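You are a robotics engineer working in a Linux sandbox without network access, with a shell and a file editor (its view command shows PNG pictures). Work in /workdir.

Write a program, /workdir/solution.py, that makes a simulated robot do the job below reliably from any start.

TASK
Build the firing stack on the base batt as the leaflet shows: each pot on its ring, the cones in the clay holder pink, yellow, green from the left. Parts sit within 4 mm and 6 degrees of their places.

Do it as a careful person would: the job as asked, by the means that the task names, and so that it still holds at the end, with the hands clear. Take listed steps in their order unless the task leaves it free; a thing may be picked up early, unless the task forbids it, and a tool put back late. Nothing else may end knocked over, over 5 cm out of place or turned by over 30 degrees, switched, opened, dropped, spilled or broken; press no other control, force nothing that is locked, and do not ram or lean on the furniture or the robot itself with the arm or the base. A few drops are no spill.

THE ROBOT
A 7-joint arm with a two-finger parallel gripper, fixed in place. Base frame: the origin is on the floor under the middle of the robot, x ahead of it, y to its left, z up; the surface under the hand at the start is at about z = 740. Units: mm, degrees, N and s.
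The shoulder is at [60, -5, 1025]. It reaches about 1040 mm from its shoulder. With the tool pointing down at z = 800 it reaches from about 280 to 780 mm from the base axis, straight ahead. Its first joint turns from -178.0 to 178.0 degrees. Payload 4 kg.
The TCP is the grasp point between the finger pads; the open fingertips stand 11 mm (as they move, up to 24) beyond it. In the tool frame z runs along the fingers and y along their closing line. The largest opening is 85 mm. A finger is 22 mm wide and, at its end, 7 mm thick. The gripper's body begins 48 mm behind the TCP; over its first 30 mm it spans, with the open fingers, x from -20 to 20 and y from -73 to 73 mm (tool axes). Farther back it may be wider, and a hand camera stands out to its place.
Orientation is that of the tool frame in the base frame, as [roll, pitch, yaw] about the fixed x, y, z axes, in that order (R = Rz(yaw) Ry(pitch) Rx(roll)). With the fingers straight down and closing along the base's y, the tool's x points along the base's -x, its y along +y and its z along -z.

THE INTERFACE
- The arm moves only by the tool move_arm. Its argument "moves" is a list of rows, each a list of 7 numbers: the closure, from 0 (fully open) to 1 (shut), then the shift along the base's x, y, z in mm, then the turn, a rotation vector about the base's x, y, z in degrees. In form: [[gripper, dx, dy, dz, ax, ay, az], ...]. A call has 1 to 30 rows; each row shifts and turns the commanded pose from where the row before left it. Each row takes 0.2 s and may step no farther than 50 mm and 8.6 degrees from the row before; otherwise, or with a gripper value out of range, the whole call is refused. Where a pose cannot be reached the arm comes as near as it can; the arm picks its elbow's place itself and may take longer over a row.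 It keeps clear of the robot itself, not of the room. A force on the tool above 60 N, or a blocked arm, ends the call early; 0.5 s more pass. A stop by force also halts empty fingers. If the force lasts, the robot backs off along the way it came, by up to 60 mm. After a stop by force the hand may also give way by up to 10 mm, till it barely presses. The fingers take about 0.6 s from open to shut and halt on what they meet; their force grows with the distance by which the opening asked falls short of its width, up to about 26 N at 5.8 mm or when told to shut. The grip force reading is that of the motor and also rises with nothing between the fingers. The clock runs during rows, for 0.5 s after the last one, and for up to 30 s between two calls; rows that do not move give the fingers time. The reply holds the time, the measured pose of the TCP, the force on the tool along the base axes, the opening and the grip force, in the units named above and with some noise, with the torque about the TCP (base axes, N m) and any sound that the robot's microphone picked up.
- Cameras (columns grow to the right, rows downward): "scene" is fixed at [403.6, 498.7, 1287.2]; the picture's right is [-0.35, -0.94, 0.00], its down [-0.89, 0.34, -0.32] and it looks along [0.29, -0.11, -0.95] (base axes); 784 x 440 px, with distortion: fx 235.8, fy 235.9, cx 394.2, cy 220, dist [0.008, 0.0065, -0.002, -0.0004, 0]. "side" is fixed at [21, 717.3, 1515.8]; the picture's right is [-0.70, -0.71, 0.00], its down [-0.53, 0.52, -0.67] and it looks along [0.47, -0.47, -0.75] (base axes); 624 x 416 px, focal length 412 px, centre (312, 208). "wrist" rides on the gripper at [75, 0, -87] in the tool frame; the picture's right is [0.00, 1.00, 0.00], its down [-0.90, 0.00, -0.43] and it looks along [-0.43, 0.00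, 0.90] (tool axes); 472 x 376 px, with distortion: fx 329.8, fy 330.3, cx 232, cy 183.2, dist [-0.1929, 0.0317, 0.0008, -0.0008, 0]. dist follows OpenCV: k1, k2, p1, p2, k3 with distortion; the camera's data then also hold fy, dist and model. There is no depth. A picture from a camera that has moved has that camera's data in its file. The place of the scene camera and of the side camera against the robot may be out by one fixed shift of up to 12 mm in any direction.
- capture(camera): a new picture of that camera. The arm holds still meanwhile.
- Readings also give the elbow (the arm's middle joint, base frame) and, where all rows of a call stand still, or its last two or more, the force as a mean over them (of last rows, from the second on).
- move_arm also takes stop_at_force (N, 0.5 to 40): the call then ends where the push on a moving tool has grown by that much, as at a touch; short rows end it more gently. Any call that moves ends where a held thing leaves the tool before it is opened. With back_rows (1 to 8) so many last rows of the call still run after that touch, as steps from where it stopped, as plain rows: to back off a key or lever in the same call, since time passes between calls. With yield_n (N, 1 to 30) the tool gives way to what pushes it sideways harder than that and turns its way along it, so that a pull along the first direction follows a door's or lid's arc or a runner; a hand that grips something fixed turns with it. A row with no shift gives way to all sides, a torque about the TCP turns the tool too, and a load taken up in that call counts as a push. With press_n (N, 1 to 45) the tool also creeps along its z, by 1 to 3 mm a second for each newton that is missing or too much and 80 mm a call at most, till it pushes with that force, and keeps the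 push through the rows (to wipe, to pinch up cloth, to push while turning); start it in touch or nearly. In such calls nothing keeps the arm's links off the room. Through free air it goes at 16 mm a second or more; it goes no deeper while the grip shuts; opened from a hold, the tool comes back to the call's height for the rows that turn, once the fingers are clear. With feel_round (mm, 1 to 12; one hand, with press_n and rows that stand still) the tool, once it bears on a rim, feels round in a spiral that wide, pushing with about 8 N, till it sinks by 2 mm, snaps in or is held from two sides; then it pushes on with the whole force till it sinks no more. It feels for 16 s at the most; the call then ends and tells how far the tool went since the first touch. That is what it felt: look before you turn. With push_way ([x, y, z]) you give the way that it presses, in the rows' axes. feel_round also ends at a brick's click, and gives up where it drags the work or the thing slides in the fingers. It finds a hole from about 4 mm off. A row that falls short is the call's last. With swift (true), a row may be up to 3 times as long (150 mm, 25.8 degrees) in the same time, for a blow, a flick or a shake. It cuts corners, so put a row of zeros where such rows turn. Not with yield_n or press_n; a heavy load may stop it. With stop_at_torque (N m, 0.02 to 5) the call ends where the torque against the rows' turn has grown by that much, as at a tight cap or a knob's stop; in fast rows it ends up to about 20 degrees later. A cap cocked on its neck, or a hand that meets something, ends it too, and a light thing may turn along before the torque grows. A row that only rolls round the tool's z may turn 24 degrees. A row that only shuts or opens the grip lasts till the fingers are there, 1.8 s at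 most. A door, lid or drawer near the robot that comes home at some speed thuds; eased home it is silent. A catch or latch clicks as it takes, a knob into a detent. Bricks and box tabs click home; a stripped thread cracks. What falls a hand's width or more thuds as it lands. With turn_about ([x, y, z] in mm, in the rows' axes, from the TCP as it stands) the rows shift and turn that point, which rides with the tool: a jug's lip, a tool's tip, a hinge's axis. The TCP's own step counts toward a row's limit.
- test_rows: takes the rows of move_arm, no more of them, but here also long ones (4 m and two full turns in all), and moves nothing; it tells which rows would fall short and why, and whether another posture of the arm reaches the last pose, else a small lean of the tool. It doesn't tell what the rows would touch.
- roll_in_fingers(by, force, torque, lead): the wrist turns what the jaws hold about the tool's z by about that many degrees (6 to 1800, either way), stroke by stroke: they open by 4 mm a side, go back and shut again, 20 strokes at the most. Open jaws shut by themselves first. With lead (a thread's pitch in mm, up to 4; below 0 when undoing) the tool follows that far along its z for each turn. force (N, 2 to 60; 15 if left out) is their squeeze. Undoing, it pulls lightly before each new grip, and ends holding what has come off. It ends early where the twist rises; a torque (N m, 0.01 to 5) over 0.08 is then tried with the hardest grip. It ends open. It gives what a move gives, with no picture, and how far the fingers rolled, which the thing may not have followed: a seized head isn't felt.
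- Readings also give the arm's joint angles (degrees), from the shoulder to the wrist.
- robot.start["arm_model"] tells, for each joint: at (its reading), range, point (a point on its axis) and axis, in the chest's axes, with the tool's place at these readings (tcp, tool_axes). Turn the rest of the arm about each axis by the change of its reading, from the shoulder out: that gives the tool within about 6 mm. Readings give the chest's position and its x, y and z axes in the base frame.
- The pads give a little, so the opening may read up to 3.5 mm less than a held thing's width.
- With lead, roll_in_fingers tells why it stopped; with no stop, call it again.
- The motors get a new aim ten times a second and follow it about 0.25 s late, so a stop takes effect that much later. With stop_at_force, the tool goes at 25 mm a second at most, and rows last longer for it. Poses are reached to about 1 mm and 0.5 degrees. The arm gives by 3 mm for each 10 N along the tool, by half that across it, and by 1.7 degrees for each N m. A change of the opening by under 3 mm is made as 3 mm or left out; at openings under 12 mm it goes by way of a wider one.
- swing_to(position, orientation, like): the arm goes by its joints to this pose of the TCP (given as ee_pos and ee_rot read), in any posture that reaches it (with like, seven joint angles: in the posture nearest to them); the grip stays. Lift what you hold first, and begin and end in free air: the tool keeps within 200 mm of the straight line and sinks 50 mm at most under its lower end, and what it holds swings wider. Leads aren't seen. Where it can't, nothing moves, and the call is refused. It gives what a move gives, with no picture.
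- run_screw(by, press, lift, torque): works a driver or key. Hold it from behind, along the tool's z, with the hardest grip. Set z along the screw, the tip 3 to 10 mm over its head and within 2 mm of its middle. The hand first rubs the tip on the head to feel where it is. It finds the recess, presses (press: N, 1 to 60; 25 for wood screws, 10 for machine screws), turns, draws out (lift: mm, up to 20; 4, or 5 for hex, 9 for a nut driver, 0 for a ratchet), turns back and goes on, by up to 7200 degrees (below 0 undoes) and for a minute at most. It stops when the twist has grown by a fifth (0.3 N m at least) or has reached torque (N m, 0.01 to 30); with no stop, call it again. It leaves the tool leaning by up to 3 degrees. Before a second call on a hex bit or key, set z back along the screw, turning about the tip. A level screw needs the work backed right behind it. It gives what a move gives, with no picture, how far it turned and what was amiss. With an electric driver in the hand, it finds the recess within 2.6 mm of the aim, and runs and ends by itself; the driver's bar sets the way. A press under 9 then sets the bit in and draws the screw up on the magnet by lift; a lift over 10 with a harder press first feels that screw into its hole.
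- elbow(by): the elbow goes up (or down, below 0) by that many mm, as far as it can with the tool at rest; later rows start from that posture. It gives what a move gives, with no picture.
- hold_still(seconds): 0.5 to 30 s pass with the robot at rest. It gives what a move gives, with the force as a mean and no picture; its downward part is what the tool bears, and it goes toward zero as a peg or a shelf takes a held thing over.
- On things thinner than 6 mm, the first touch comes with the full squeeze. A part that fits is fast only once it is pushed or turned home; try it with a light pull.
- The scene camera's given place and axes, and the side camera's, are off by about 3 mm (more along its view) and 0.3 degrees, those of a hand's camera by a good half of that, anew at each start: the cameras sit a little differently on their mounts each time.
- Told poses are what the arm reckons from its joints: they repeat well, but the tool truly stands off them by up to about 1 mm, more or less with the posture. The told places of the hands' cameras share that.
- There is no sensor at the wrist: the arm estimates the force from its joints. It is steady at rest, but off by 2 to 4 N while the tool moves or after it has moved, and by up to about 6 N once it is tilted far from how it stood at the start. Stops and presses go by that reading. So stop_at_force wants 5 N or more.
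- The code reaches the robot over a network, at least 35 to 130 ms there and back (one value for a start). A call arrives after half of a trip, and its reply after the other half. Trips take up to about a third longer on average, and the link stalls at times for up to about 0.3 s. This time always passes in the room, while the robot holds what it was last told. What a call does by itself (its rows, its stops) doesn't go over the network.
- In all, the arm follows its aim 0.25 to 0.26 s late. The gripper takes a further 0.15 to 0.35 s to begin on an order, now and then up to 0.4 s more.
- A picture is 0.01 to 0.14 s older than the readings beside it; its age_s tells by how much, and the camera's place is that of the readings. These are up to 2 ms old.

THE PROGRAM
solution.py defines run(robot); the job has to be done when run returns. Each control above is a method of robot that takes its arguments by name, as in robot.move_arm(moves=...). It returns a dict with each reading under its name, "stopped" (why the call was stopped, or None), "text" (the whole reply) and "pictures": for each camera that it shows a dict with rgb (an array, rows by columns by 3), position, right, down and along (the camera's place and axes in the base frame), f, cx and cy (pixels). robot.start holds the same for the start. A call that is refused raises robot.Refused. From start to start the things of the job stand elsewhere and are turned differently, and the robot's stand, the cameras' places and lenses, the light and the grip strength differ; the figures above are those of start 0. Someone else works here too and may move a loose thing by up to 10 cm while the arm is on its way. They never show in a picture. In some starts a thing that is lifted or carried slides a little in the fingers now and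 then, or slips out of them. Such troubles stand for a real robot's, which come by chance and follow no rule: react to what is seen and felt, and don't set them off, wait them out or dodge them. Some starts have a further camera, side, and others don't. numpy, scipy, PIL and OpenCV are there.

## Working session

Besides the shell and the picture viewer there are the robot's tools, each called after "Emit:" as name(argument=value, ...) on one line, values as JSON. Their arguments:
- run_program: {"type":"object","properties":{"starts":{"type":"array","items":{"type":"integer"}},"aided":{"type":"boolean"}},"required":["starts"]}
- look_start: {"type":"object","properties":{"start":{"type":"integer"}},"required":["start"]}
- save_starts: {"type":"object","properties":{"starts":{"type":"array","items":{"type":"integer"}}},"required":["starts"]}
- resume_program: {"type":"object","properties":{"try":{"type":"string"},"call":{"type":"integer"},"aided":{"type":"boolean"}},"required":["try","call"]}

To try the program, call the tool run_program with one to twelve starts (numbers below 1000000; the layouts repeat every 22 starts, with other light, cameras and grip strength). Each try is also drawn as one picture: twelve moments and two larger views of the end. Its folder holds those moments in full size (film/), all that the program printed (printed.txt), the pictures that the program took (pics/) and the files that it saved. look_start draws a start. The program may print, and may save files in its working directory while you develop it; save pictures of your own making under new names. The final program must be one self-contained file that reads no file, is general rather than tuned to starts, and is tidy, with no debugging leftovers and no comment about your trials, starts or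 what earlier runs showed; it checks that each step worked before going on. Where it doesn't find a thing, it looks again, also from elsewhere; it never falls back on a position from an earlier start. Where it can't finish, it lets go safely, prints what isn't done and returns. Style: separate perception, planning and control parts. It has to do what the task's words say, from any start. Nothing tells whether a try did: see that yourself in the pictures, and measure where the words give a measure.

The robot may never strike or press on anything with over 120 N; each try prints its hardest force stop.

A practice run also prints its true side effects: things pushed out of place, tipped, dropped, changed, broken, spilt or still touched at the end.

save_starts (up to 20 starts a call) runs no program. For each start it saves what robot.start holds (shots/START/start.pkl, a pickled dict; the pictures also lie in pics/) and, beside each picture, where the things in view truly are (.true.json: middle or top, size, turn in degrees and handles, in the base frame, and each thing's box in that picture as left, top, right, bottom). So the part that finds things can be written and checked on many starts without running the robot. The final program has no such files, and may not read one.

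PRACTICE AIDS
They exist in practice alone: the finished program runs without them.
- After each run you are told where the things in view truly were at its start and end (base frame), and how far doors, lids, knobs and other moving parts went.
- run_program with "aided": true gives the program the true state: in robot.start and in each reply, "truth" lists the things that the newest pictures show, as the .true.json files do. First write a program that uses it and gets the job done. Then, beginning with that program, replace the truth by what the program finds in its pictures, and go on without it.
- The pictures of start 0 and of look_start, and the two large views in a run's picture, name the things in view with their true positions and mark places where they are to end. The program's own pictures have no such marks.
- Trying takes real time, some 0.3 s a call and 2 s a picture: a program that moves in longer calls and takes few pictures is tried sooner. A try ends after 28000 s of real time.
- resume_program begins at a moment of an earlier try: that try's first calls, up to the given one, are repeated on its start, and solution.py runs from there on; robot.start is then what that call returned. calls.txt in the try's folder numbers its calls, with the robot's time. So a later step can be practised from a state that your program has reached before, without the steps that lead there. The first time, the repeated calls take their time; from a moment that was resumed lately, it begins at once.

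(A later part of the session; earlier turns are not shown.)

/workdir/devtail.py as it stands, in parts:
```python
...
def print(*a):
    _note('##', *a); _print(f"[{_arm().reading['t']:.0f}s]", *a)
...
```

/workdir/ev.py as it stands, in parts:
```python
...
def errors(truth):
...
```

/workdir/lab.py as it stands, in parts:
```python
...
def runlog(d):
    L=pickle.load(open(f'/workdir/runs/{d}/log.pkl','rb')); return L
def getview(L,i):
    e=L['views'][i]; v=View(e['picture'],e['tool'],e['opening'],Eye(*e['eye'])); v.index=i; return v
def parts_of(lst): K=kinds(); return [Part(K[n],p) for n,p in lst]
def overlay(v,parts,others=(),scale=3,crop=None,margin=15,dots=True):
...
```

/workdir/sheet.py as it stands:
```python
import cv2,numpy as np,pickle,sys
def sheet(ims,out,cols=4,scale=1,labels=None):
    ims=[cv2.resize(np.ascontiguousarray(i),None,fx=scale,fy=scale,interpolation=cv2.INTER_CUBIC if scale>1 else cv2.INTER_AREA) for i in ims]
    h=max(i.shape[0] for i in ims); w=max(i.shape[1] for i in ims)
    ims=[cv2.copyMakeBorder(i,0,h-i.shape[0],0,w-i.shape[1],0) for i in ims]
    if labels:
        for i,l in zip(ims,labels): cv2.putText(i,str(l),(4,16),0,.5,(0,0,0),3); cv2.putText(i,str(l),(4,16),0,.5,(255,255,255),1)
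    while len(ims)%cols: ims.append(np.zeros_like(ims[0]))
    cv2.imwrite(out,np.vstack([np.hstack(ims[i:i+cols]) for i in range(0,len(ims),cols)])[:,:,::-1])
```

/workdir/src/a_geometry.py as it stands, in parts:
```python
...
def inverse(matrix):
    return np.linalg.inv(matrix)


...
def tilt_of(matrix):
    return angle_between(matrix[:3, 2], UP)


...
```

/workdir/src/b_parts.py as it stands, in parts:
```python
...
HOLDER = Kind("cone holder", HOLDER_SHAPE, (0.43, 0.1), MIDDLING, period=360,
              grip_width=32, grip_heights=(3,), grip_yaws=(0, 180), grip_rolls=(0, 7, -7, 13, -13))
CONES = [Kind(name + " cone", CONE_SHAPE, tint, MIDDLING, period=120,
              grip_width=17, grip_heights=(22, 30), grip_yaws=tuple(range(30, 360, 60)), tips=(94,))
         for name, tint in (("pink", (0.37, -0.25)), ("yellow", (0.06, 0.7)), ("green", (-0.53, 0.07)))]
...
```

```bash
cd /workdir && cat > t47.py <<'E'
from ev import *
for d in sys.argv[1:]:
    L=runlog(d); last=None; print(d)
    for i,v in enumerate(L['views']):
        tr=v['truth'] or []
        b=[t for t in tr if t['name']=='base batt']; h=[t for t in tr if t['name']=='cone holder']
        if not(b and h): continue
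        k=(tuple(b[0]['centre']),b[0]['yaw'],tuple(h[0]['centre']),h[0]['yaw'],h[0]['tilt'])
        if k!=last:
            P=dict((n,p) for n,p in v['parts']); e=inverse(P['batt'])@P['cone holder'] if 'batt' in P and 'cone holder' in P else np.eye(4)
            print(i,round(v['t']),v['by'],k,errors(tr)['conehold0'][:4],'model',e[:3,3]-(0,-49.2,16))
        last=k
E
python3 t47.py 035_start1104 035_start1111; sed -n 5,75p runs/035_start1111/notes.txt | cut -c1-170; grep inspect runs/035_start1111/notes.txt | head -12 | cut -c1-500
```

```text
035_start1104
0 0 find_batt ((459.0, 276.0, 752.0), -45.0, (656.0, 300.0, 747.0), -98.0, 0) [122.33 205.47 -16.   -53.  ] model [  0.   49.2 -16. ]
19 80 sight ((459.0, 276.0, 752.0), -45.0, (422.0, 241.0, 790.0), -45.0, 0) [-1.41 -1.71 27.    0.  ] model [ 0.1  -0.5  28.15]
20 82 sight ((459.0, 276.0, 752.0), -45.0, (424.0, 242.0, 766.0), -45.0, 0) [-0.71  0.41  3.    0.  ] model [0.02 0.04 4.15]
21 84 sight ((459.0, 276.0, 752.0), -45.0, (424.0, 242.0, 763.0), -45.0, 0) [-0.71  0.41  0.    0.  ] model [-0.44  0.09  0.2 ]
45 161 sight ((459.0, 276.0, 752.0), -45.0, (425.0, 242.0, 763.0), -45.0, 0) [-0.    1.12  0.    0.  ] model [-0.64  3.1   0.08]
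46 164 sight ((459.0, 276.0, 752.0), -45.0, (425.0, 243.0, 763.0), -45.0, 0) [-0.71  1.82  0.    0.  ] model [-0.89  3.18  0.08]
48 169 sight ((459.0, 276.0, 752.0), -45.0, (424.0, 243.0, 763.0), -45.0, 0) [-1.41  1.12  0.    0.  ] model [-0.83  3.19  0.11]
50 174 sight ((459.0, 276.0, 752.0), -45.0, (425.0, 245.0, 763.0), -45.0, 0) [-2.12  3.24  0.    0.  ] model [-1.07  3.13  0.15]
104 376 sight ((459.0, 276.0, 752.0), -45.0, (425.0, 245.0, 763.0), -44.0, 0) [-2.12  3.24  0.    1.  ] model [-1.32  3.24  0.2 ]
108 398 take ((459.0, 276.0, 752.0), -45.0, (425.0, 244.0, 763.0), -44.0, 0) [-1.41  2.53  0.    1.  ] model [-1.51  2.93  0.21]
113 423 take ((459.0, 276.0, 752.0), -45.0, (424.0, 244.0, 763.0), -44.0, 0) [-2.12  1.82  0.    1.  ] model [-1.68  3.11  0.51]
114 426 sight ((459.0, 276.0, 752.0), -45.0, (424.0, 241.0, 791.0), -45.0, 1) [ 0.  -0.3 28.   0. ] model [-0.37  0.28 27.66]
115 428 sight ((459.0, 276.0, 752.0), -45.0, (424.0, 241.0, 766.0), -45.0, 1) [ 0.  -0.3  3.   0. ] model [ 0.03 -0.24  3.76]
116 430 sight ((459.0, 276.0, 752.0), -45.0, (424.0, 242.0, 763.0), -45.0, 0) [-0.71  0.41  0.    0.  ] model [0.3  0.84 0.3 ]
117 434 release ((459.0, 276.0, 752.0), -45.0, (424.0, 241.0, 763.0), -45.0, 0) [ 0.  -0.3  0.   0. ] model [-0.13  0.85  0.4 ]
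035_start1111
0 0 find_batt ((473.0, -8.0, 752.0), -1.0, (663.0, -132.0, 747.0), -109.0, 0) [ 192.14  -71.47  -16.   -108.  ] model [  0.   49.2 -16. ]
20 82 take ((473.0, -8.0, 752.0), -1.0, (663.0, -132.0, 747.0), -110.0, 0) [ 192.14  -71.47  -16.   -109.  ] model [191.55 -72.19 -15.26]
21 89 sight ((473.0, -8.0, 752.0), -1.0, (473.0, -57.0, 791.0), -1.0, 1) [ 0.86  0.21 28.    0.  ] model [-0.17 -0.   28.4 ]
22 91 sight ((473.0, -8.0, 752.0), -1.0, (473.0, -57.0, 766.0), -1.0, 1) [0.86 0.21 3.   0.  ] model [ 0.05 -0.    3.62]
23 93 sight ((473.0, -8.0, 752.0), -1.0, (473.0, -57.0, 763.0), -1.0, 0) [0.86 0.21 0.   0.  ] model [-0.02 -0.27  0.85]
37 138 sight ((473.0, -8.0, 752.0), -1.0, (474.0, -56.0, 763.0), -1.0, 0) [1.84 1.22 0.   0.  ] model [0.79 0.28 0.54]
50 178 sight ((473.0, -8.0, 752.0), -1.0, (474.0, -55.0, 763.0), 0.0, 0) [1.82 2.22 0.   1.  ] model [2.87 3.17 0.35]
52 183 sight ((473.0, -8.0, 752.0), -1.0, (475.0, -54.0, 763.0), 0.0, 0) [2.8  3.24 0.   1.  ] model [1.67 2.99 0.41]
  84.0 v20  take cone holder w 32.0 cost 3.0 lean 0 polar (-12 618 796 83) q (-27 60 -34 64 32 65 -116) 
  88.9 v21    track sight cone holder ok s0.74 d (-0.1 0.0 0.0) (0.1 -0.2 0.0)
  88.9 v21    stack ok s0.71 d (-0.1 -0.0 0.1) (0.0 -0.0 -0.0)
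  90.8 v22    track sight cone holder ok s0.71 d (0.2 -0.0 0.2) (-0.0 -0.1 0.0)
  90.8 v22    stack ok s0.59 d (0.3 0.4 -0.1) (-0.0 0.0 -0.1)
  93.0 v22    move STOP stopped in row 8: the force on the tool changed  left (-0.0 0.3 -6.8) F (1.1 -0.2 -2.5) w 32.0 
  93.0 v23    track sight cone holder ok s0.69 d (-0.1 0.1 -0.0) (0.2 0.2 0.0)
  93.0 v23    stack ok s0.60 d (-0.2 -0.2 0.2) (0.0 -0.0 0.1)
  93.0 v23  seat True 
  96.0 v24    stack ok s0.79 d (0.3 0.3 -0.2) (-0.0 0.0 0.0)
  96.0 v24    track build cone holder ok s0.87 d (0.6 0.4 0.1) (-0.0 -0.6 -0.0)
  96.0 v24  build holder (0.4 0.2 1.0)(0.3 -0.3 0.1) 
  99.0 v25    track approach pink cone ok s0.60 d (-0.8 1.0 0.0) (-0.0 0.0 -0.0)
 102.9 v26    track take pink cone ok s0.79 d (-0.5 0.3 0.1) (0.0 -0.0 -0.2)
 104.2 v27    track take pink cone ok s0.55 d (-0.2 -0.4 -0.0) (-0.2 -0.1 -0.8)
 105.9 v27  take pink cone w 16.0 cost 0.3 lean 0 polar (-6 679 814 122) q (-18 69 -43 42 41 79 -73) 
 109.2 v28    track sight pink cone ok s0.52 d (0.5 -0.2 -0.1) (-0.3 -0.6 -0.2)
 109.2 v28    stack ok s0.74 d (-0.1 -0.2 0.1) (0.0 0.0 -0.0)
 109.2 v28    track locate cone holder ok s0.84 d (-0.0 -0.1 -0.0) (0.0 -0.0 -0.1)
 111.0 v29    track sight pink cone ok s0.60 d (0.1 -0.1 -0.1) (-0.2 -0.3 0.1)
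 111.0 v29    stack ok s0.69 d (0.1 0.0 -0.1) (-0.0 0.0 0.0)
 111.0 v29    track locate cone holder ok s0.73 d (-0.0 -0.0 -0.1) (0.0 0.0 -0.0)
 114.3 v29    move STOP stopped in row 13: the force on the tool changed left (-0.1 -0.6 -5.4) F (0.6 -0.1 -0.1) w 16.0 
 114.3 v30    track sight pink cone ok s0.57 d (0.1 0.0 -0.1) (-0.1 -0.2 0.1)
 114.3 v30    stack ok s0.61 d (0.1 0.2 0.2) (-0.0 0.0 0.2)
 114.3 v30    track locate cone holder ok s0.70 d (0.1 0.3 -0.1) (0.0 0.0 -0.3)
 114.3 v30  seat True 
 117.6 v31    stack ok s0.72 d (0.0 -0.2 -0.2) (-0.0 0.0 -0.1)
 117.6 v31    track locate cone holder ok s0.79 d (0.2 -0.0 -0.1) (0.0 -0.0 0.1)
 117.6 v31    track build pink cone ok s0.63 d (-0.9 0.6 -0.4) (0.3 1.1 -0.2)
 117.6 v31  build pink cone (1.2 0.5 -0.9)(0.6 -0.4 -0.2) 
 121.8 v32    track approach yellow cone ok s0.86 d (-0.8 -0.5 0.0) (-0.0 -0.0 1.0)
 125.7 v33    track take yellow cone ok s0.82 d (-0.1 -0.6 0.1) (0.0 -0.0 0.9)
 127.2 v34    track take yellow cone ok s0.74 d (-0.1 0.1 0.0) (-0.1 -0.3 -0.0)
 128.9 v34  take yellow cone w 16.0 cost 0.7 lean 0 polar (-1 676 815 232) q (-17 74 -64 43 60 85 30) 
 132.7 v35    track sight yellow cone ok s0.77 d (0.3 0.0 -0.1) (0.0 -0.3 -0.1)
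 132.7 v35    stack ok s0.79 d (-0.1 -0.2 0.2) (-0.0 0.0 0.0)
 132.7 v35    track locate cone holder ok s0.80 d (0.1 -0.0 -0.1) (-0.0 0.0 0.3)
 134.4 v36    track sight yellow cone ok s0.75 d (0.1 -0.1 -0.0) (-0.1 -0.2 0.5)
 134.4 v36    stack ok s0.75 d (-0.2 -0.1 0.0) (0.0 0.0 -0.0)
 134.4 v36    track locate cone holder ok s0.68 d (0.1 -0.1 -0.0) (-0.0 0.0 0.1)
 137.8 v36    move STOP stopped in row 13: the force on the tool changed left (-0.2 -0.2 -5.6) F (-0.9 0.1 0.0) w 16.0 
 137.8 v37    track sight yellow cone ok s0.73 d (-0.1 0.1 -0.0) (0.1 0.1 -0.1)
 137.8 v37    stack ok s0.66 d (0.2 0.1 0.1) (0.0 0.0 -0.0)
 137.8 v37    track locate cone holder ok s0.55 d (0.3 0.1 -0.1) (-0.0 0.0 0.1)
 137.8 v37  seat True 
 140.8 v38    stack ok s0.68 d (0.0 0.2 -0.1) (-0.0 -0.0 -0.1)
 140.8 v38    track locate cone holder ok s0.64 d (0.1 0.0 -0.0) (0.0 0.0 -0.1)
 140.8 v38    track build yellow cone ok s0.50 d (0.3 0.2 0.3) (-0.5 -0.0 -1.2)
 140.8 v38  build yellow cone (0.1 0.0 -0.1)(-0.4 -0.1 -0.8) 
 145.9 v39    track approach green cone ok s0.79 d (0.2 0.1 0.0) (-0.0 -0.0 0.3)
 149.8 v40    track take green cone ok s0.69 d (-0.0 0.7 0.2) (-0.0 -0.0 0.1)
 151.2 v41    track take green cone ok s0.77 d (-0.5 -0.2 0.0) (-0.4 0.1 -0.5)
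 152.9 v41  take green cone w 16.0 cost 1.5 lean 0 polar (8 682 815 91) q (-2 69 -38 40 35 79 -102) 
 158.4 v42    track sight green cone ok s0.86 d (-0.2 0.1 -0.0) (0.0 0.3 -0.0)
 158.4 v42    stack ok s0.80 d (-0.3 -0.2 -0.1) (0.0 0.0 0.0)
 158.4 v42    track locate cone holder ok s0.79 d (0.0 -0.0 -0.1) (-0.0 0.0 0.1)
 160.1 v43    track sight green cone ok s0.77 d (0.2 0.2 -0.1) (0.2 -0.2 -0.1)
 160.1 v43    stack ok s0.72 d (0.2 0.1 0.1) (0.0 -0.0 -0.0)
 160.1 v43    track locate cone holder ok s0.53 d (-0.3 -0.1 -0.0) (-0.0 0.0 0.3)
 163.6 v43    move STOP stopped in row 14: the force on the tool changed left (-0.5 -0.6 -5.5) F (0.5 -0.2 -0.3) w 16.0 
 163.6 v44    track sight green cone ok s0.75 d (-0.1 -0.0 -0.0) (0.0 0.0 -0.1)
 163.6 v44    stack ok s0.65 d (0.1 0.0 0.1) (-0.0 0.0 -0.0)
 163.6 v44    track locate cone holder ok s0.50 d (2.0 2.8 -0.0) (0.0 0.0 -0.6)
 166.0 v45    track sight green cone ok s0.77 d (-0.0 -0.2 -0.0) (-0.2 -0.0 0.1)
 166.0 v45    stack ok s0.66 d (-0.3 -0.2 0.1) (0.0 0.0 0.0)
 166.0 v45    track locate cone holder ok s0.49 d (0.1 0.0 -0.0) (-0.0 -0.0 -0.0)
 168.5 v45    move STOP stopped in row 9: the force on the tool changed  left (-0.0 0.1 -14.3) F (-0.6 0.1 -1.1) w 16.0 
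 168.5 v46    track sight green cone ok s0.69 d (0.1 -0.1 -0.0) (-0.2 -0.1 -0.1)
 168.5 v46    stack ok s0.66 d (-0.0 -0.3 -0.1) (-0.0 -0.0 -0.0)
 168.5 v46    track locate cone holder ok s0.50 d (-0.0 0.0 0.0) (0.0 -0.0 -0.3)
 358.8 v103   track inspect tall prop ok s0.83 d (-0.1 -0.1 0.3) (-0.1 0.1 -0.0)
 358.8 v103   track inspect tall prop ok s0.75 d (0.1 -0.2 0.4) (-0.1 -0.1 -0.0)
 358.8 v103   track inspect tall prop ok s0.87 d (-0.1 -0.1 0.1) (-0.1 0.1 0.0)
 358.8 v103   track inspect lid ok s0.60 d (-0.0 -0.1 -0.0) (-0.3 0.1 -0.0)
 358.8 v103   track inspect vase ok s0.73 d (-0.3 -0.2 0.0) (-0.3 0.5 -0.0)
 358.8 v103   track inspect green cone ok s0.71 d (0.1 -0.2 0.8) (0.3 -0.2 1.2)
 358.8 v103   track inspect yellow cone ok s0.76 d (-0.2 0.3 0.2) (0.3 0.2 1.5)
 358.8 v103   track inspect pink cone ok s0.67 d (0.3 0.5 0.9) (-0.1 -0.4 1.1)
 358.8 v103   track inspect cone holder ok s0.69 d (-0.2 0.1 -0.2) (0.6 0.1 0.1)
 358.8 v103 inspect open 8 back tall prop (0.7 0.7 1.4)(0.1 -0.2 0.0) right tall prop (0.1 0.1 1.4)(0.1 -0.2 0.0) left tall prop (0.3 0.2 1.2)(-0.0 -0.0 -0.0) lid (-0.2 0.1 0.6)(-0.2 -0.1 -0.0) vase (-0.7 -0.0 1.3)(-0.2 0.2 0.0) jar (-0.0 0.7 1.0)(0.3 -0.1 0.0) green cone (0.7 -1.0 1.1)(0.2 0.6 -0.6) yellow cone (0.7 0.3 0.8)(-0.6 0.0 1.1) pink cone (-0.1 -0.1 0.8)(0.5 0.4 1.9) holder (1.8 2.8 0.4)(0.9 -0.2 0.9) 
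 391.5 v112   track inspect shelf ok s0.77 d (-0.0 -0.0 -0.0) (-0.0 -0.0 0.0)
 391.5 v112 inspect open 7 lower shelf (0.5 0.9 1.2)(-0.2 0.0 0.1) 
```

```bash
cd /workdir && sed -n 75,100p runs/035_start1111/notes.txt | cut -c1-170; echo; awk '/take green cone/{f=1} f' runs/035_start1104/notes.txt | cut -c1-170 | sed -n 3,40p; cat > t48.py <<'E'
from lab import *
ims=[]
for d,idx in (('035_start1111',(43,44)),('035_start1104',(43,44))):
    L=runlog(d); row=[]
    for i in idx:
        v=getview(L,i); P=parts_of(L['views'][i+1]['parts']); h=[p for p in P if p.kind is HOLDER]
        row.append(overlay(v,h,P,scale=3,crop=(150,120,410,330)))
    ims.append(np.hstack(row))
cv2.imwrite('v/a.png',np.vstack(ims)[...,::-1])
E
python3 t48.py
```

```text
 168.5 v46    track locate cone holder ok s0.50 d (-0.0 0.0 0.0) (0.0 -0.0 -0.3)
 170.6 v47    track sight green cone ok s0.75 d (0.0 -0.1 -0.0) (-0.1 -0.1 0.0)
 170.6 v47    stack ok s0.65 d (0.1 0.2 -0.2) (0.0 -0.0 0.1)
 170.6 v47    track locate cone holder ok s0.49 d (0.1 0.0 0.0) (-0.0 -0.0 0.3)
 173.0 v47    move STOP stopped in row 9: the force on the tool changed  left (-0.4 -0.2 -14.3) F (0.6 0.1 -1.3) w 16.0 
 173.0 v48    track sight green cone ok s0.72 d (-0.2 0.2 0.0) (0.2 0.2 -0.1)
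 173.0 v48    stack ok s0.64 d (0.3 0.1 0.2) (-0.0 -0.0 0.0)
 173.0 v48    track locate cone holder ok s0.41 d (-0.3 0.0 0.0) (0.0 0.0 -0.0)
 175.1 v49    track sight green cone ok s0.81 d (0.1 -0.1 -0.0) (-0.1 -0.1 -0.3)
 175.1 v49    stack ok s0.67 d (-0.3 -0.1 -0.2) (0.0 0.0 -0.0)
 175.1 v49    track locate cone holder ok s0.49 d (0.1 0.0 0.0) (0.0 -0.0 -0.0)
 177.7 v49    move STOP stopped in row 9: the force on the tool changed  left (0.3 0.7 -12.2) F (0.6 1.0 -1.8) w 16.0 
 177.7 v50    track sight green cone ok s0.62 d (-0.3 -0.0 -0.0) (-0.0 0.3 0.2)
 177.7 v50    stack ok s0.63 d (0.0 -0.0 0.2) (0.0 -0.0 0.0)
 177.7 v50    track locate cone holder ok s0.42 d (-1.1 -0.1 0.0) (0.0 -0.0 0.1)
 179.8 v51    track sight green cone ok s0.79 d (0.2 0.2 -0.0) (0.3 -0.3 0.3)
 179.8 v51    stack ok s0.68 d (-0.1 -0.0 -0.0) (-0.0 -0.0 -0.1)
 179.8 v51    track locate cone holder ok s0.49 d (-0.1 -0.0 0.0) (0.0 -0.0 -0.1)
 182.9 v51    move STOP stopped in row 12: the force on the tool changed left (-0.0 -0.3 -5.1) F (0.0 0.8 -1.0) w 16.0 
 182.9 v52    track sight green cone ok s0.73 d (-0.1 0.1 -0.0) (0.1 0.1 -0.0)
 182.9 v52    stack ok s0.60 d (0.1 0.1 0.0) (0.0 0.0 0.1)
 182.9 v52    track locate cone holder ok s0.41 d (1.3 0.0 0.0) (-0.0 -0.0 -0.2)
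 182.9 v52  seat True 
 186.0 v53    stack ok s0.66 d (0.2 0.1 -0.2) (-0.0 -0.0 -0.1)
 186.0 v53    track locate cone holder ok s0.57 d (-0.8 0.0 -0.0) (0.0 0.0 0.5)
 186.0 v53    track build green cone ok s0.78 d (0.3 0.1 0.2) (-0.3 -0.1 -1.6)

 145.6 v39  take green cone w 14.0 cost 1.0 lean 0 polar (40 600 823 127) q (45 51 10 69 -9 60 -47) 
 149.1 v40    track sight green cone ok s0.86 d (0.7 0.5 0.0) (0.5 -0.7 -0.4)
 149.1 v40    stack ok s0.78 d (0.1 0.3 0.2) (0.0 -0.0 0.1)
 149.1 v40    track locate cone holder ok s0.63 d (-0.1 0.0 -0.0) (0.0 0.0 0.0)
 150.9 v41    track sight green cone ok s0.82 d (0.1 -0.0 0.1) (-0.0 -0.0 -0.1)
 150.9 v41    stack ok s0.75 d (-0.2 0.1 0.2) (0.0 0.0 -0.0)
 150.9 v41    track locate cone holder ok s0.53 d (0.0 0.0 -0.0) (-0.0 0.0 0.0)
 154.1 v41    move STOP stopped in row 12: the force on the tool changed left (0.7 0.2 -5.4) F (0.3 -1.0 1.7) w 14.0 
 154.1 v42    track sight green cone ok s0.62 d (-0.0 0.2 -0.0) (0.2 0.0 0.0)
 154.1 v42    stack ok s0.70 d (-0.1 -0.2 0.1) (0.0 -0.0 0.0)
 154.1 v42    track locate cone holder ok s0.51 d (1.4 2.5 0.0) (-0.0 -0.0 -0.3)
 156.7 v43    track sight green cone ok s0.82 d (0.0 -0.2 0.1) (-0.2 0.0 -0.0)
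 156.7 v43    stack ok s0.73 d (0.3 0.4 -0.0) (-0.0 0.0 -0.0)
 156.7 v43    track locate cone holder ok s0.51 d (-0.2 0.2 0.0) (-0.0 0.0 -0.0)
 159.3 v43    move STOP stopped in row 9: the force on the tool changed  left (-0.5 -0.0 -12.7) F (1.2 0.9 1.0) w 14.0 
 159.3 v44    track sight green cone ok s0.70 d (0.4 -0.1 0.0) (-0.1 -0.3 0.3)
 159.3 v44    stack ok s0.69 d (0.0 -0.3 -0.2) (-0.0 -0.0 -0.0)
 159.3 v44    track locate cone holder ok s0.51 d (0.2 -0.2 0.0) (-0.0 -0.0 -0.1)
 161.4 v45    track sight green cone ok s0.81 d (-0.5 0.1 0.1) (0.1 0.6 -0.2)
 161.4 v45    stack ok s0.72 d (-0.1 0.0 0.1) (0.0 0.0 0.0)
 161.4 v45    track locate cone holder ok s0.53 d (-0.1 0.2 0.0) (-0.0 0.0 0.1)
 164.0 v45    move STOP stopped in row 9: the force on the tool changed  left (-0.1 -0.2 -13.2) F (1.6 0.7 0.9) w 14.0 
 164.0 v46    track sight green cone ok s0.74 d (0.3 -0.2 -0.0) (-0.2 0.1 0.4)
 164.0 v46    stack ok s0.69 d (-0.0 -0.1 -0.0) (0.0 -0.0 0.0)
 164.0 v46    track locate cone holder ok s0.50 d (0.1 -0.1 0.0) (-0.0 -0.0 0.1)
 166.2 v47    track sight green cone ok s0.84 d (-1.0 0.4 0.1) (0.5 1.0 0.1)
 166.2 v47    stack ok s0.73 d (-0.1 0.1 0.0) (-0.0 -0.0 -0.0)
 166.2 v47    track locate cone holder ok s0.52 d (-0.0 0.1 0.0) (-0.0 -0.0 -0.1)
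 168.6 v47    move STOP stopped in row 8: the force on the tool changed  left (-0.5 -0.1 -12.5) F (-0.5 0.1 2.0) w 14.0 
 168.6 v48    track sight green cone ok s0.72 d (-0.3 -0.2 0.0) (-0.2 0.4 -0.3)
 168.6 v48    stack ok s0.71 d (0.1 0.1 0.2) (0.0 -0.0 -0.0)
 168.6 v48    track locate cone holder ok s0.54 d (-0.2 0.2 0.0) (-0.0 -0.0 0.0)
 170.8 v49    track sight green cone ok s0.80 d (0.3 0.1 0.0) (0.1 -0.2 0.0)
 170.8 v49    stack ok s0.73 d (-0.1 -0.2 -0.1) (-0.0 -0.0 0.0)
 170.8 v49    track locate cone holder ok s0.55 d (0.0 -0.1 0.0) (0.0 -0.0 0.0)
 174.2 v49    move STOP stopped in row 13: the force on the tool changed left (-0.1 -0.4 -5.4) F (-0.1 -0.2 2.4) w 14.0 
 174.2 v50    track sight green cone ok s0.69 d (-0.2 -0.1 0.0) (-0.1 0.4 0.0)
 174.2 v50    stack ok s0.66 d (0.0 0.2 0.0) (0.0 0.0 0.0)
```

View /workdir/v/a.png

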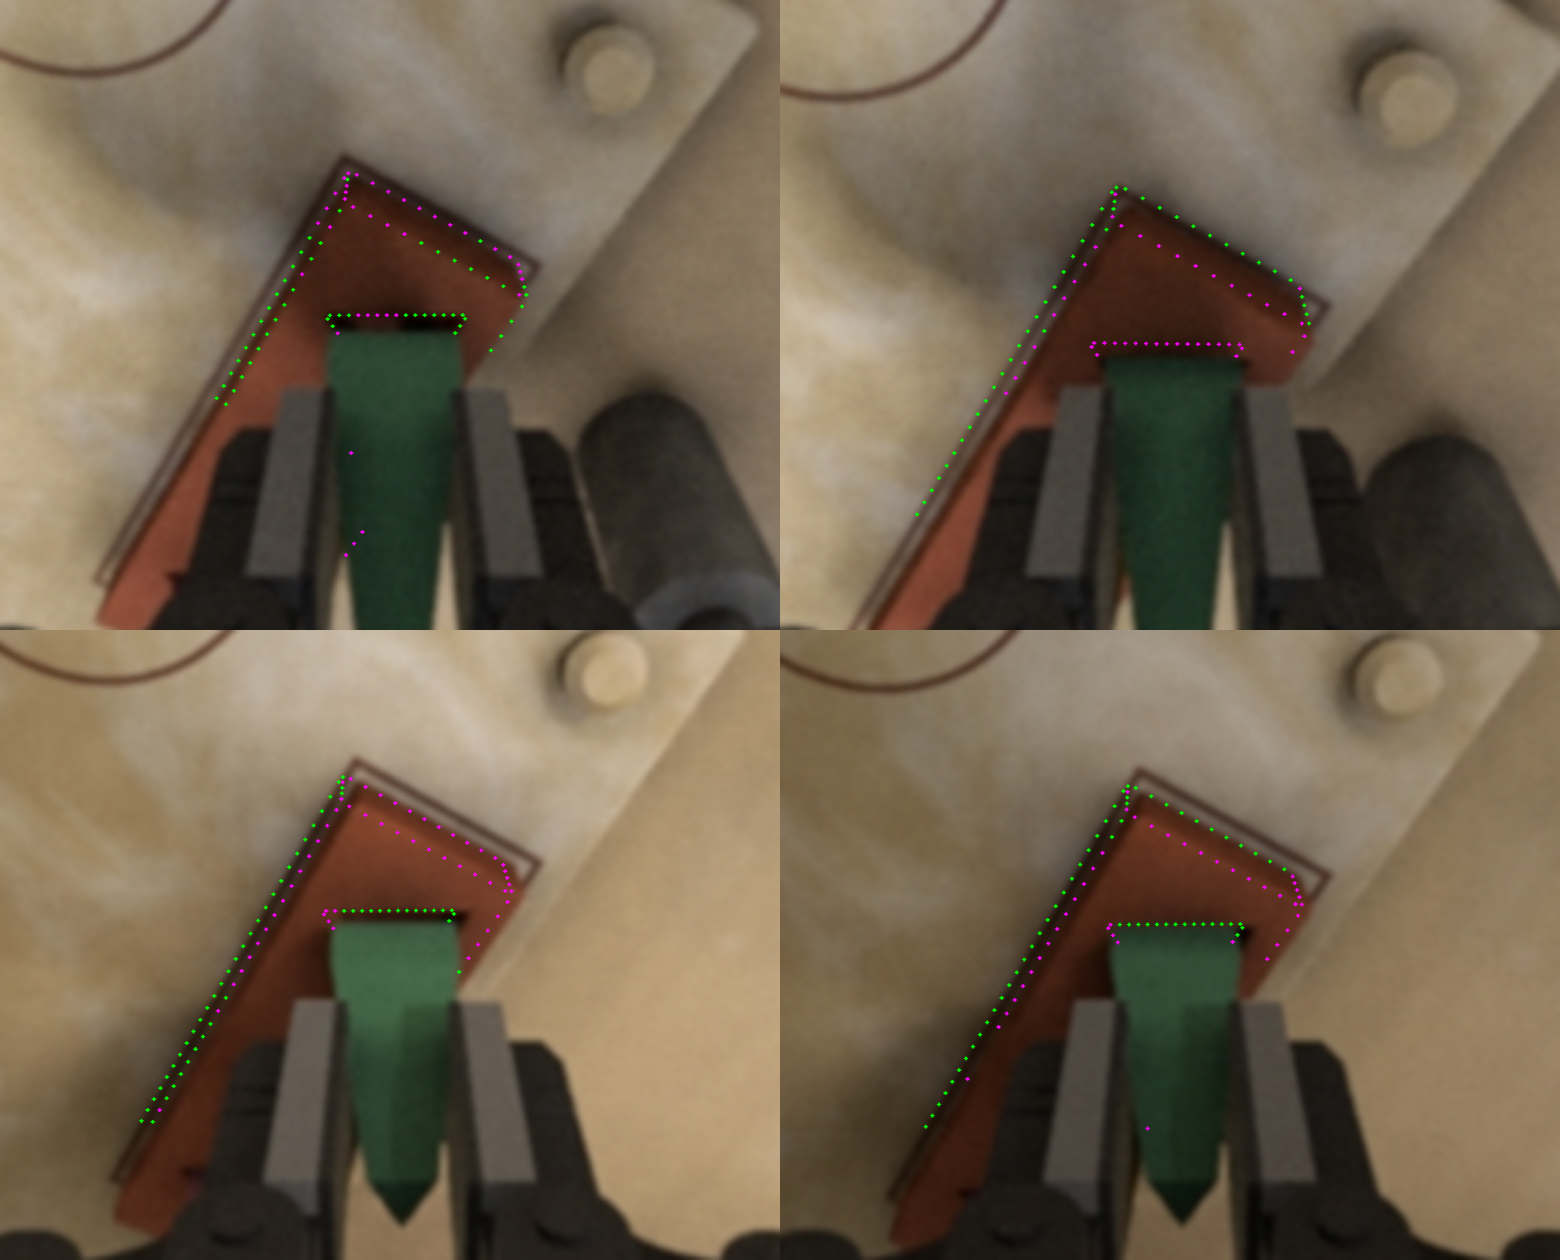

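```bash
cd /workdir && awk '$1>467' runs/035_start1104/notes.txt | cut -c1-170 | grep -v "track inspect" | head -70; cat > t49.py <<'E'
from ev import *
for d in sorted(glob.glob('runs/031_*')+glob.glob('runs/035_*')+glob.glob('runs/030_*')+glob.glob('runs/029_*')):
    L=runlog(d[5:]); out=[]
    for t in L['tracks']:
        if t['by']=='locate':
            s=np.linalg.norm((t['after']-t['before'])[:2,3])
            if s>0.9: out.append(f"{t['kind']} v{t['view']} {s:.1f} s{t['support']:.2f}")
    print(d,out)
E
python3 t49.py
```

```text
 467.8 v127   track take yellow cone ok s0.59 d (-0.2 -1.1 -0.0) (-0.0 -0.1 -0.7)
 469.6 v127 take yellow cone w 13.6 cost 1.4 lean 12 polar (38 694 825 128) q (45 60 7 51 4 64 -58) 
 473.9 v128   track sight yellow cone ok s0.42 d (-0.2 0.0 0.1) (-0.5 -0.6 -0.5)
 473.9 v128   track sight yellow cone ok s0.71 d (0.8 0.1 -7.2) (-0.9 -4.9 -0.2)
 473.9 v128   stack ok s0.66 d (-0.1 0.4 0.1) (-0.0 -0.0 0.0)
 473.9 v128   track locate cone holder ok s0.78 d (-0.1 -0.0 -0.0) (-0.0 0.0 0.2)
 475.9 v129   track sight yellow cone ok s0.68 d (-0.0 0.0 0.0) (0.0 -0.0 0.2)
 475.9 v129   stack ok s0.64 d (-0.2 0.0 -0.1) (-0.0 0.0 -0.0)
 475.9 v129   track locate cone holder ok s0.82 d (0.1 0.1 0.0) (-0.0 -0.0 -0.1)
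 479.0 v129   move STOP stopped in row 11: the force on the tool changed left (0.0 -0.4 -9.1) F (-0.3 0.2 1.1) w 13.2 
 479.0 v130   track sight yellow cone ok s0.61 d (0.6 0.9 0.0) (0.8 -0.5 0.3)
 479.0 v130   stack ok s0.63 d (-0.2 0.2 0.1) (0.0 0.0 -0.0)
 479.0 v130   track locate cone holder ok s0.75 d (-0.0 0.0 -0.0) (-0.0 -0.0 -0.0)
 479.0 v130 seat True 
 482.2 v131   stack ok s0.62 d (0.4 -0.4 -0.3) (0.0 -0.0 0.0)
 482.2 v131   track locate cone holder ok s0.70 d (0.0 -0.1 -0.0) (0.0 -0.0 -0.1)
 482.2 v131   track build yellow cone LOST s0.27 d (0.0 0.0 0.0) (-0.0 0.0 -0.0)
 482.2 v131 ## Setback: the yellow cone does not sit right.
 490.6 v133   stack ok s0.68 d (0.0 -0.1 0.2) (0.0 0.0 -0.0)
 490.6 v133 inspect open 10 back tall prop (0.8 0.2 1.2)(-0.1 -0.0 -0.0) right tall prop (0.8 -0.0 1.5)(0.0 0.0 -0.0) left tall prop (-0.1 -0.6 1.0)(-0.1 0.1 0.0) lid (-0
 496.2 v134   track approach yellow cone LOST s0.18 d (0.0 0.0 0.0) (-0.0 0.0 -0.0)
 502.9 v136 examine yellow cone s0.00 (421.6 239.8 791.4) tilt 4 [7s cpu]
 502.9 v136 verify yellow cone s0.00  [7s cpu]
 517.8 v139 search yellow cone [('(396 182 746)', 94), ('(401 182 762)', 94), ('(379 217 746)', 94)] [9s cpu]
 533.5 v141 examine yellow cone s0.71 (382.5 207.0 744.2) tilt 94 
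 533.5 v141 verify yellow cone s0.71 (396.8 181.9 746.3) tilt 94 yaw -150 
 533.5 v141 find_again True yellow cone (396.8 181.9 746.3) tilt 94 [17s cpu]
 533.5 v141 stopover yellow cone None 
 533.5 v141 stopover yellow cone None 
 533.5 v141 stopover bowl (np.float64(0.4), '(258 376 740)') 
 538.8 v142   track approach bowl ok s0.72 d (0.5 0.2 0.3) (-0.0 0.0 -0.1)
 542.7 v143   track take bowl ok s0.65 d (0.1 0.1 0.5) (-0.0 0.0 -0.0)
 544.7 v144   track take bowl ok s0.62 d (-0.1 -0.1 0.0) (-0.3 0.1 0.0)
 546.5 v144 take bowl w 55.6 cost 0.4 lean 0 polar (39 329 804 171) q (30 28 -11 127 12 26 -21) STOPOVER 
 549.7 v145   track sight bowl ok s0.62 d (0.2 0.3 0.1) (0.3 -0.4 -0.0)
 554.0 v145   move STOP stopped in row 11: the force on the tool changed left (-0.3 -0.4 -13.5) F (-0.4 -0.1 1.7) w 55.6 
 557.0 v146   track set_aside bowl ok s0.71 d (-0.2 -0.1 0.2) (0.0 -0.2 0.0)
 557.0 v146 set_aside (258 376 740) tilt 0 
 557.0 v146 put_aside True bowl 
 557.0 v146 make_room yellow cone 
 557.0 v146 ## Setback: no grasp suits the yellow cone.
 557.0 v146 verify yellow cone s0.00  
 568.0 v149 search yellow cone [('(396 183 746)', 94), ('(396 187 762)', 94), ('(391 199 740)', 0)] [9s cpu]
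 582.9 v151 examine yellow cone s0.73 (382.3 207.4 744.1) tilt 94 
 582.9 v151 verify yellow cone s0.73 (396.8 182.3 746.2) tilt 94 yaw -150 
 582.9 v151 find_again True yellow cone (396.8 182.3 746.2) tilt 94 [9s cpu]
 590.5 v153   stack ok s0.65 d (-0.0 0.0 -0.1) (-0.0 -0.0 0.0)
 590.5 v153 inspect open 10 back tall prop (0.6 0.2 1.4)(-0.1 -0.1 -0.0) right tall prop (0.8 -0.1 1.5)(-0.0 -0.0 -0.0) left tall prop (-0.3 -0.9 0.7)(-0.2 0.2 0.0) lid (
 590.5 v153 stopover yellow cone None 
 590.5 v153 stopover yellow cone None 
 598.7 v154   track approach yellow cone ok s0.68 d (-0.1 0.2 0.0) (0.0 0.0 0.1)
 604.1 v154   move STOP stopped in row 11: the force on the tool changed left (-0.5 -0.2 -6.0) F (0.7 -0.1 2.0) w 0.0 
 609.6 v154 drag yellow cone (376.2 154.0 746.2) F (0.3 0.3 -0.2) 
 609.6 v154 verify yellow cone s0.00  
 618.6 v157 search yellow cone [('(394 179 746)', 94), ('(393 187 740)', 0), ('(383 202 740)', 0)] [9s cpu]
 633.7 v159 examine yellow cone s0.74 (379.6 204.0 744.2) tilt 94 
 633.7 v159 verify yellow cone s0.74 (394.1 179.0 746.2) tilt 94 yaw -150 
 633.7 v159 find_again True yellow cone (394.1 179.0 746.2) tilt 94 [10s cpu]
 633.7 v159 stopover yellow cone None 
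 633.7 v159 stopover yellow cone None 
 637.6 v160   track approach yellow cone ok s0.71 d (-0.5 1.0 0.0) (0.0 0.0 0.3)
 642.9 v160   move STOP stopped in row 11: the force on the tool changed left (-0.2 -0.2 -5.6) F (-0.2 0.2 2.3) w 0.0 
 648.4 v160 drag yellow cone (374.1 150.3 746.2) F (-0.1 -0.1 0.3) 
 648.4 v160 verify yellow cone s0.00  
 657.5 v163 search yellow cone [('(374 151 746)', 94), ('(367 170 740)', 0), ('(354 189 746)', 94)] [7s cpu]
 670.7 v165 examine yellow cone s0.67 (360.1 176.1 744.2) tilt 94 
 670.7 v165 verify yellow cone s0.67 (374.4 151.0 746.2) tilt 94 yaw -150 
 670.7 v165 find_again True yellow cone (374.4 151.0 746.2) tilt 94 [8s cpu]
 670.7 v165 stopover yellow cone None 
 670.7 v165 stopover yellow cone None 
runs/031_start2211 []
runs/031_start3305 ['cone holder v40 0.9 s0.68']
runs/031_start3319 ['cone holder v58 1.2 s0.62']
runs/031_start4402 []
runs/031_start4409 ['cone holder v32 0.9 s0.78']
runs/031_start55007 []
runs/031_start66018 ['cone holder v27 1.3 s0.52']
runs/031_start770002 ['cone holder v30 0.9 s0.67', 'cone holder v40 1.6 s0.69']
runs/031_start770009 ['dish v115 1.8 s0.35']
runs/031_start770013 []
runs/031_start770019 ['cone holder v40 2.4 s0.57']
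runs/031_start77777 ['cone holder v34 3.1 s0.56', 'cone holder v35 2.9 s0.69', 'cone holder v37 2.9 s0.53', 'cone holder v38 2.9 s0.68', 'cone holder v40 1.5 s0.55']
runs/035_start1100 ['cone holder v47 0.9 s0.41']
runs/035_start1101 []
runs/035_start1102 ['cone holder v38 1.2 s0.73']
runs/035_start1103 []
runs/035_start1104 ['cone holder v42 2.8 s0.51']
runs/035_start1105 []
runs/035_start1106 ['cone holder v38 1.1 s0.73']
runs/035_start1107 ['cone holder v30 0.9 s0.58']
runs/035_start1108 ['cone holder v43 2.0 s0.60']
runs/035_start1109 []
runs/035_start1110 []
runs/035_start1111 ['cone holder v44 3.4 s0.50', 'cone holder v50 1.1 s0.42', 'cone holder v52 1.3 s0.41']
```

```bash
cd /workdir && cat > t48.py <<'E'
from lab import *
L=runlog('035_start1104'); row=[]
for i in (126,127,128,129,130,131):
    v=getview(L,i); P=parts_of(L['views'][i+1]['parts']); h=[p for p in P if p.kind is CONES[1]]
    row.append(overlay(v,h,P,scale=2,crop=(150,100,410,380),dots=i in(128,129,130)))
    print(i,[(t['centre'],t['yaw'],t['tilt']) for t in L['views'][i]['truth'] if t['name']=='firing cone'], h[0].middle, tilt_of(h[0].pose))
cv2.imwrite('v/a.png',np.vstack([np.hstack(row[:3]),np.hstack(row[3:])])[...,::-1])
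E
python3 t48.py; grep -h "take .* cone w" runs/03[15]_*/notes.txt | awk '{print $7, $11}' | sort | uniq -c | sort -k2 -n | awk '{printf "%s:w%s/l%s ",$1,$2,$3}'
```

```text
126 [([401.0, 258.0, 790.0], -165.0, 0), ([612.0, 429.0, 769.0], -46.0, 0), ([612.0, 76.0, 769.0], -75.0, 0)] [608.57 426.88 769.44] 0.25494846308603125
127 [([401.0, 258.0, 790.0], -165.0, 0), ([612.0, 428.0, 769.0], -46.0, 1), ([612.0, 76.0, 769.0], -75.0, 0)] [421.95 238.19 826.63] 0.43777951176138435
128 [([401.0, 258.0, 790.0], -165.0, 0), ([425.0, 240.0, 826.0], -46.0, 3), ([612.0, 76.0, 769.0], -75.0, 0)] [421.58 239.75 803.14] 0.7676065593717437
129 [([401.0, 258.0, 790.0], -165.0, 0), ([428.0, 241.0, 809.0], -45.0, 3), ([612.0, 76.0, 769.0], -75.0, 0)] [421.43 239.18 793.27] 0.44414589008911515
130 [([402.0, 258.0, 790.0], -165.0, 0), ([428.0, 240.0, 799.0], -45.0, 3), ([612.0, 76.0, 769.0], -75.0, 0)] [421.75 239.63 793.3 ] 1.2138148163277147
131 [([402.0, 258.0, 790.0], -165.0, 0), ([380.0, 206.0, 743.0], 23.0, 94), ([612.0, 76.0, 769.0], -75.0, 0)] [421.75 239.63 793.3 ] 1.2138148163277147
1:w12.8/l22 1:w12.9/l22 1:w13.2/l12 1:w13.5/l12 1:w13.6/l0 1:w13.6/l12 3:w13.9/l0 4:w14.0/l0 1:w14.4/l0 1:w14.7/l32 1:w15.2/l12 1:w15.5/l0 2:w15.5/l12 1:w15.6/l22 1:w15.6/l32 4:w15.6/l0 9:w15.6/l12 5:w15.7/l12 3:w15.8/l0 3:w15.9/l0 1:w16.0/l32 2:w16.0/l22 4:w16.0/l12 18:w16.0/l0 1:w16.1/l32 3:w16.1/l0 
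```

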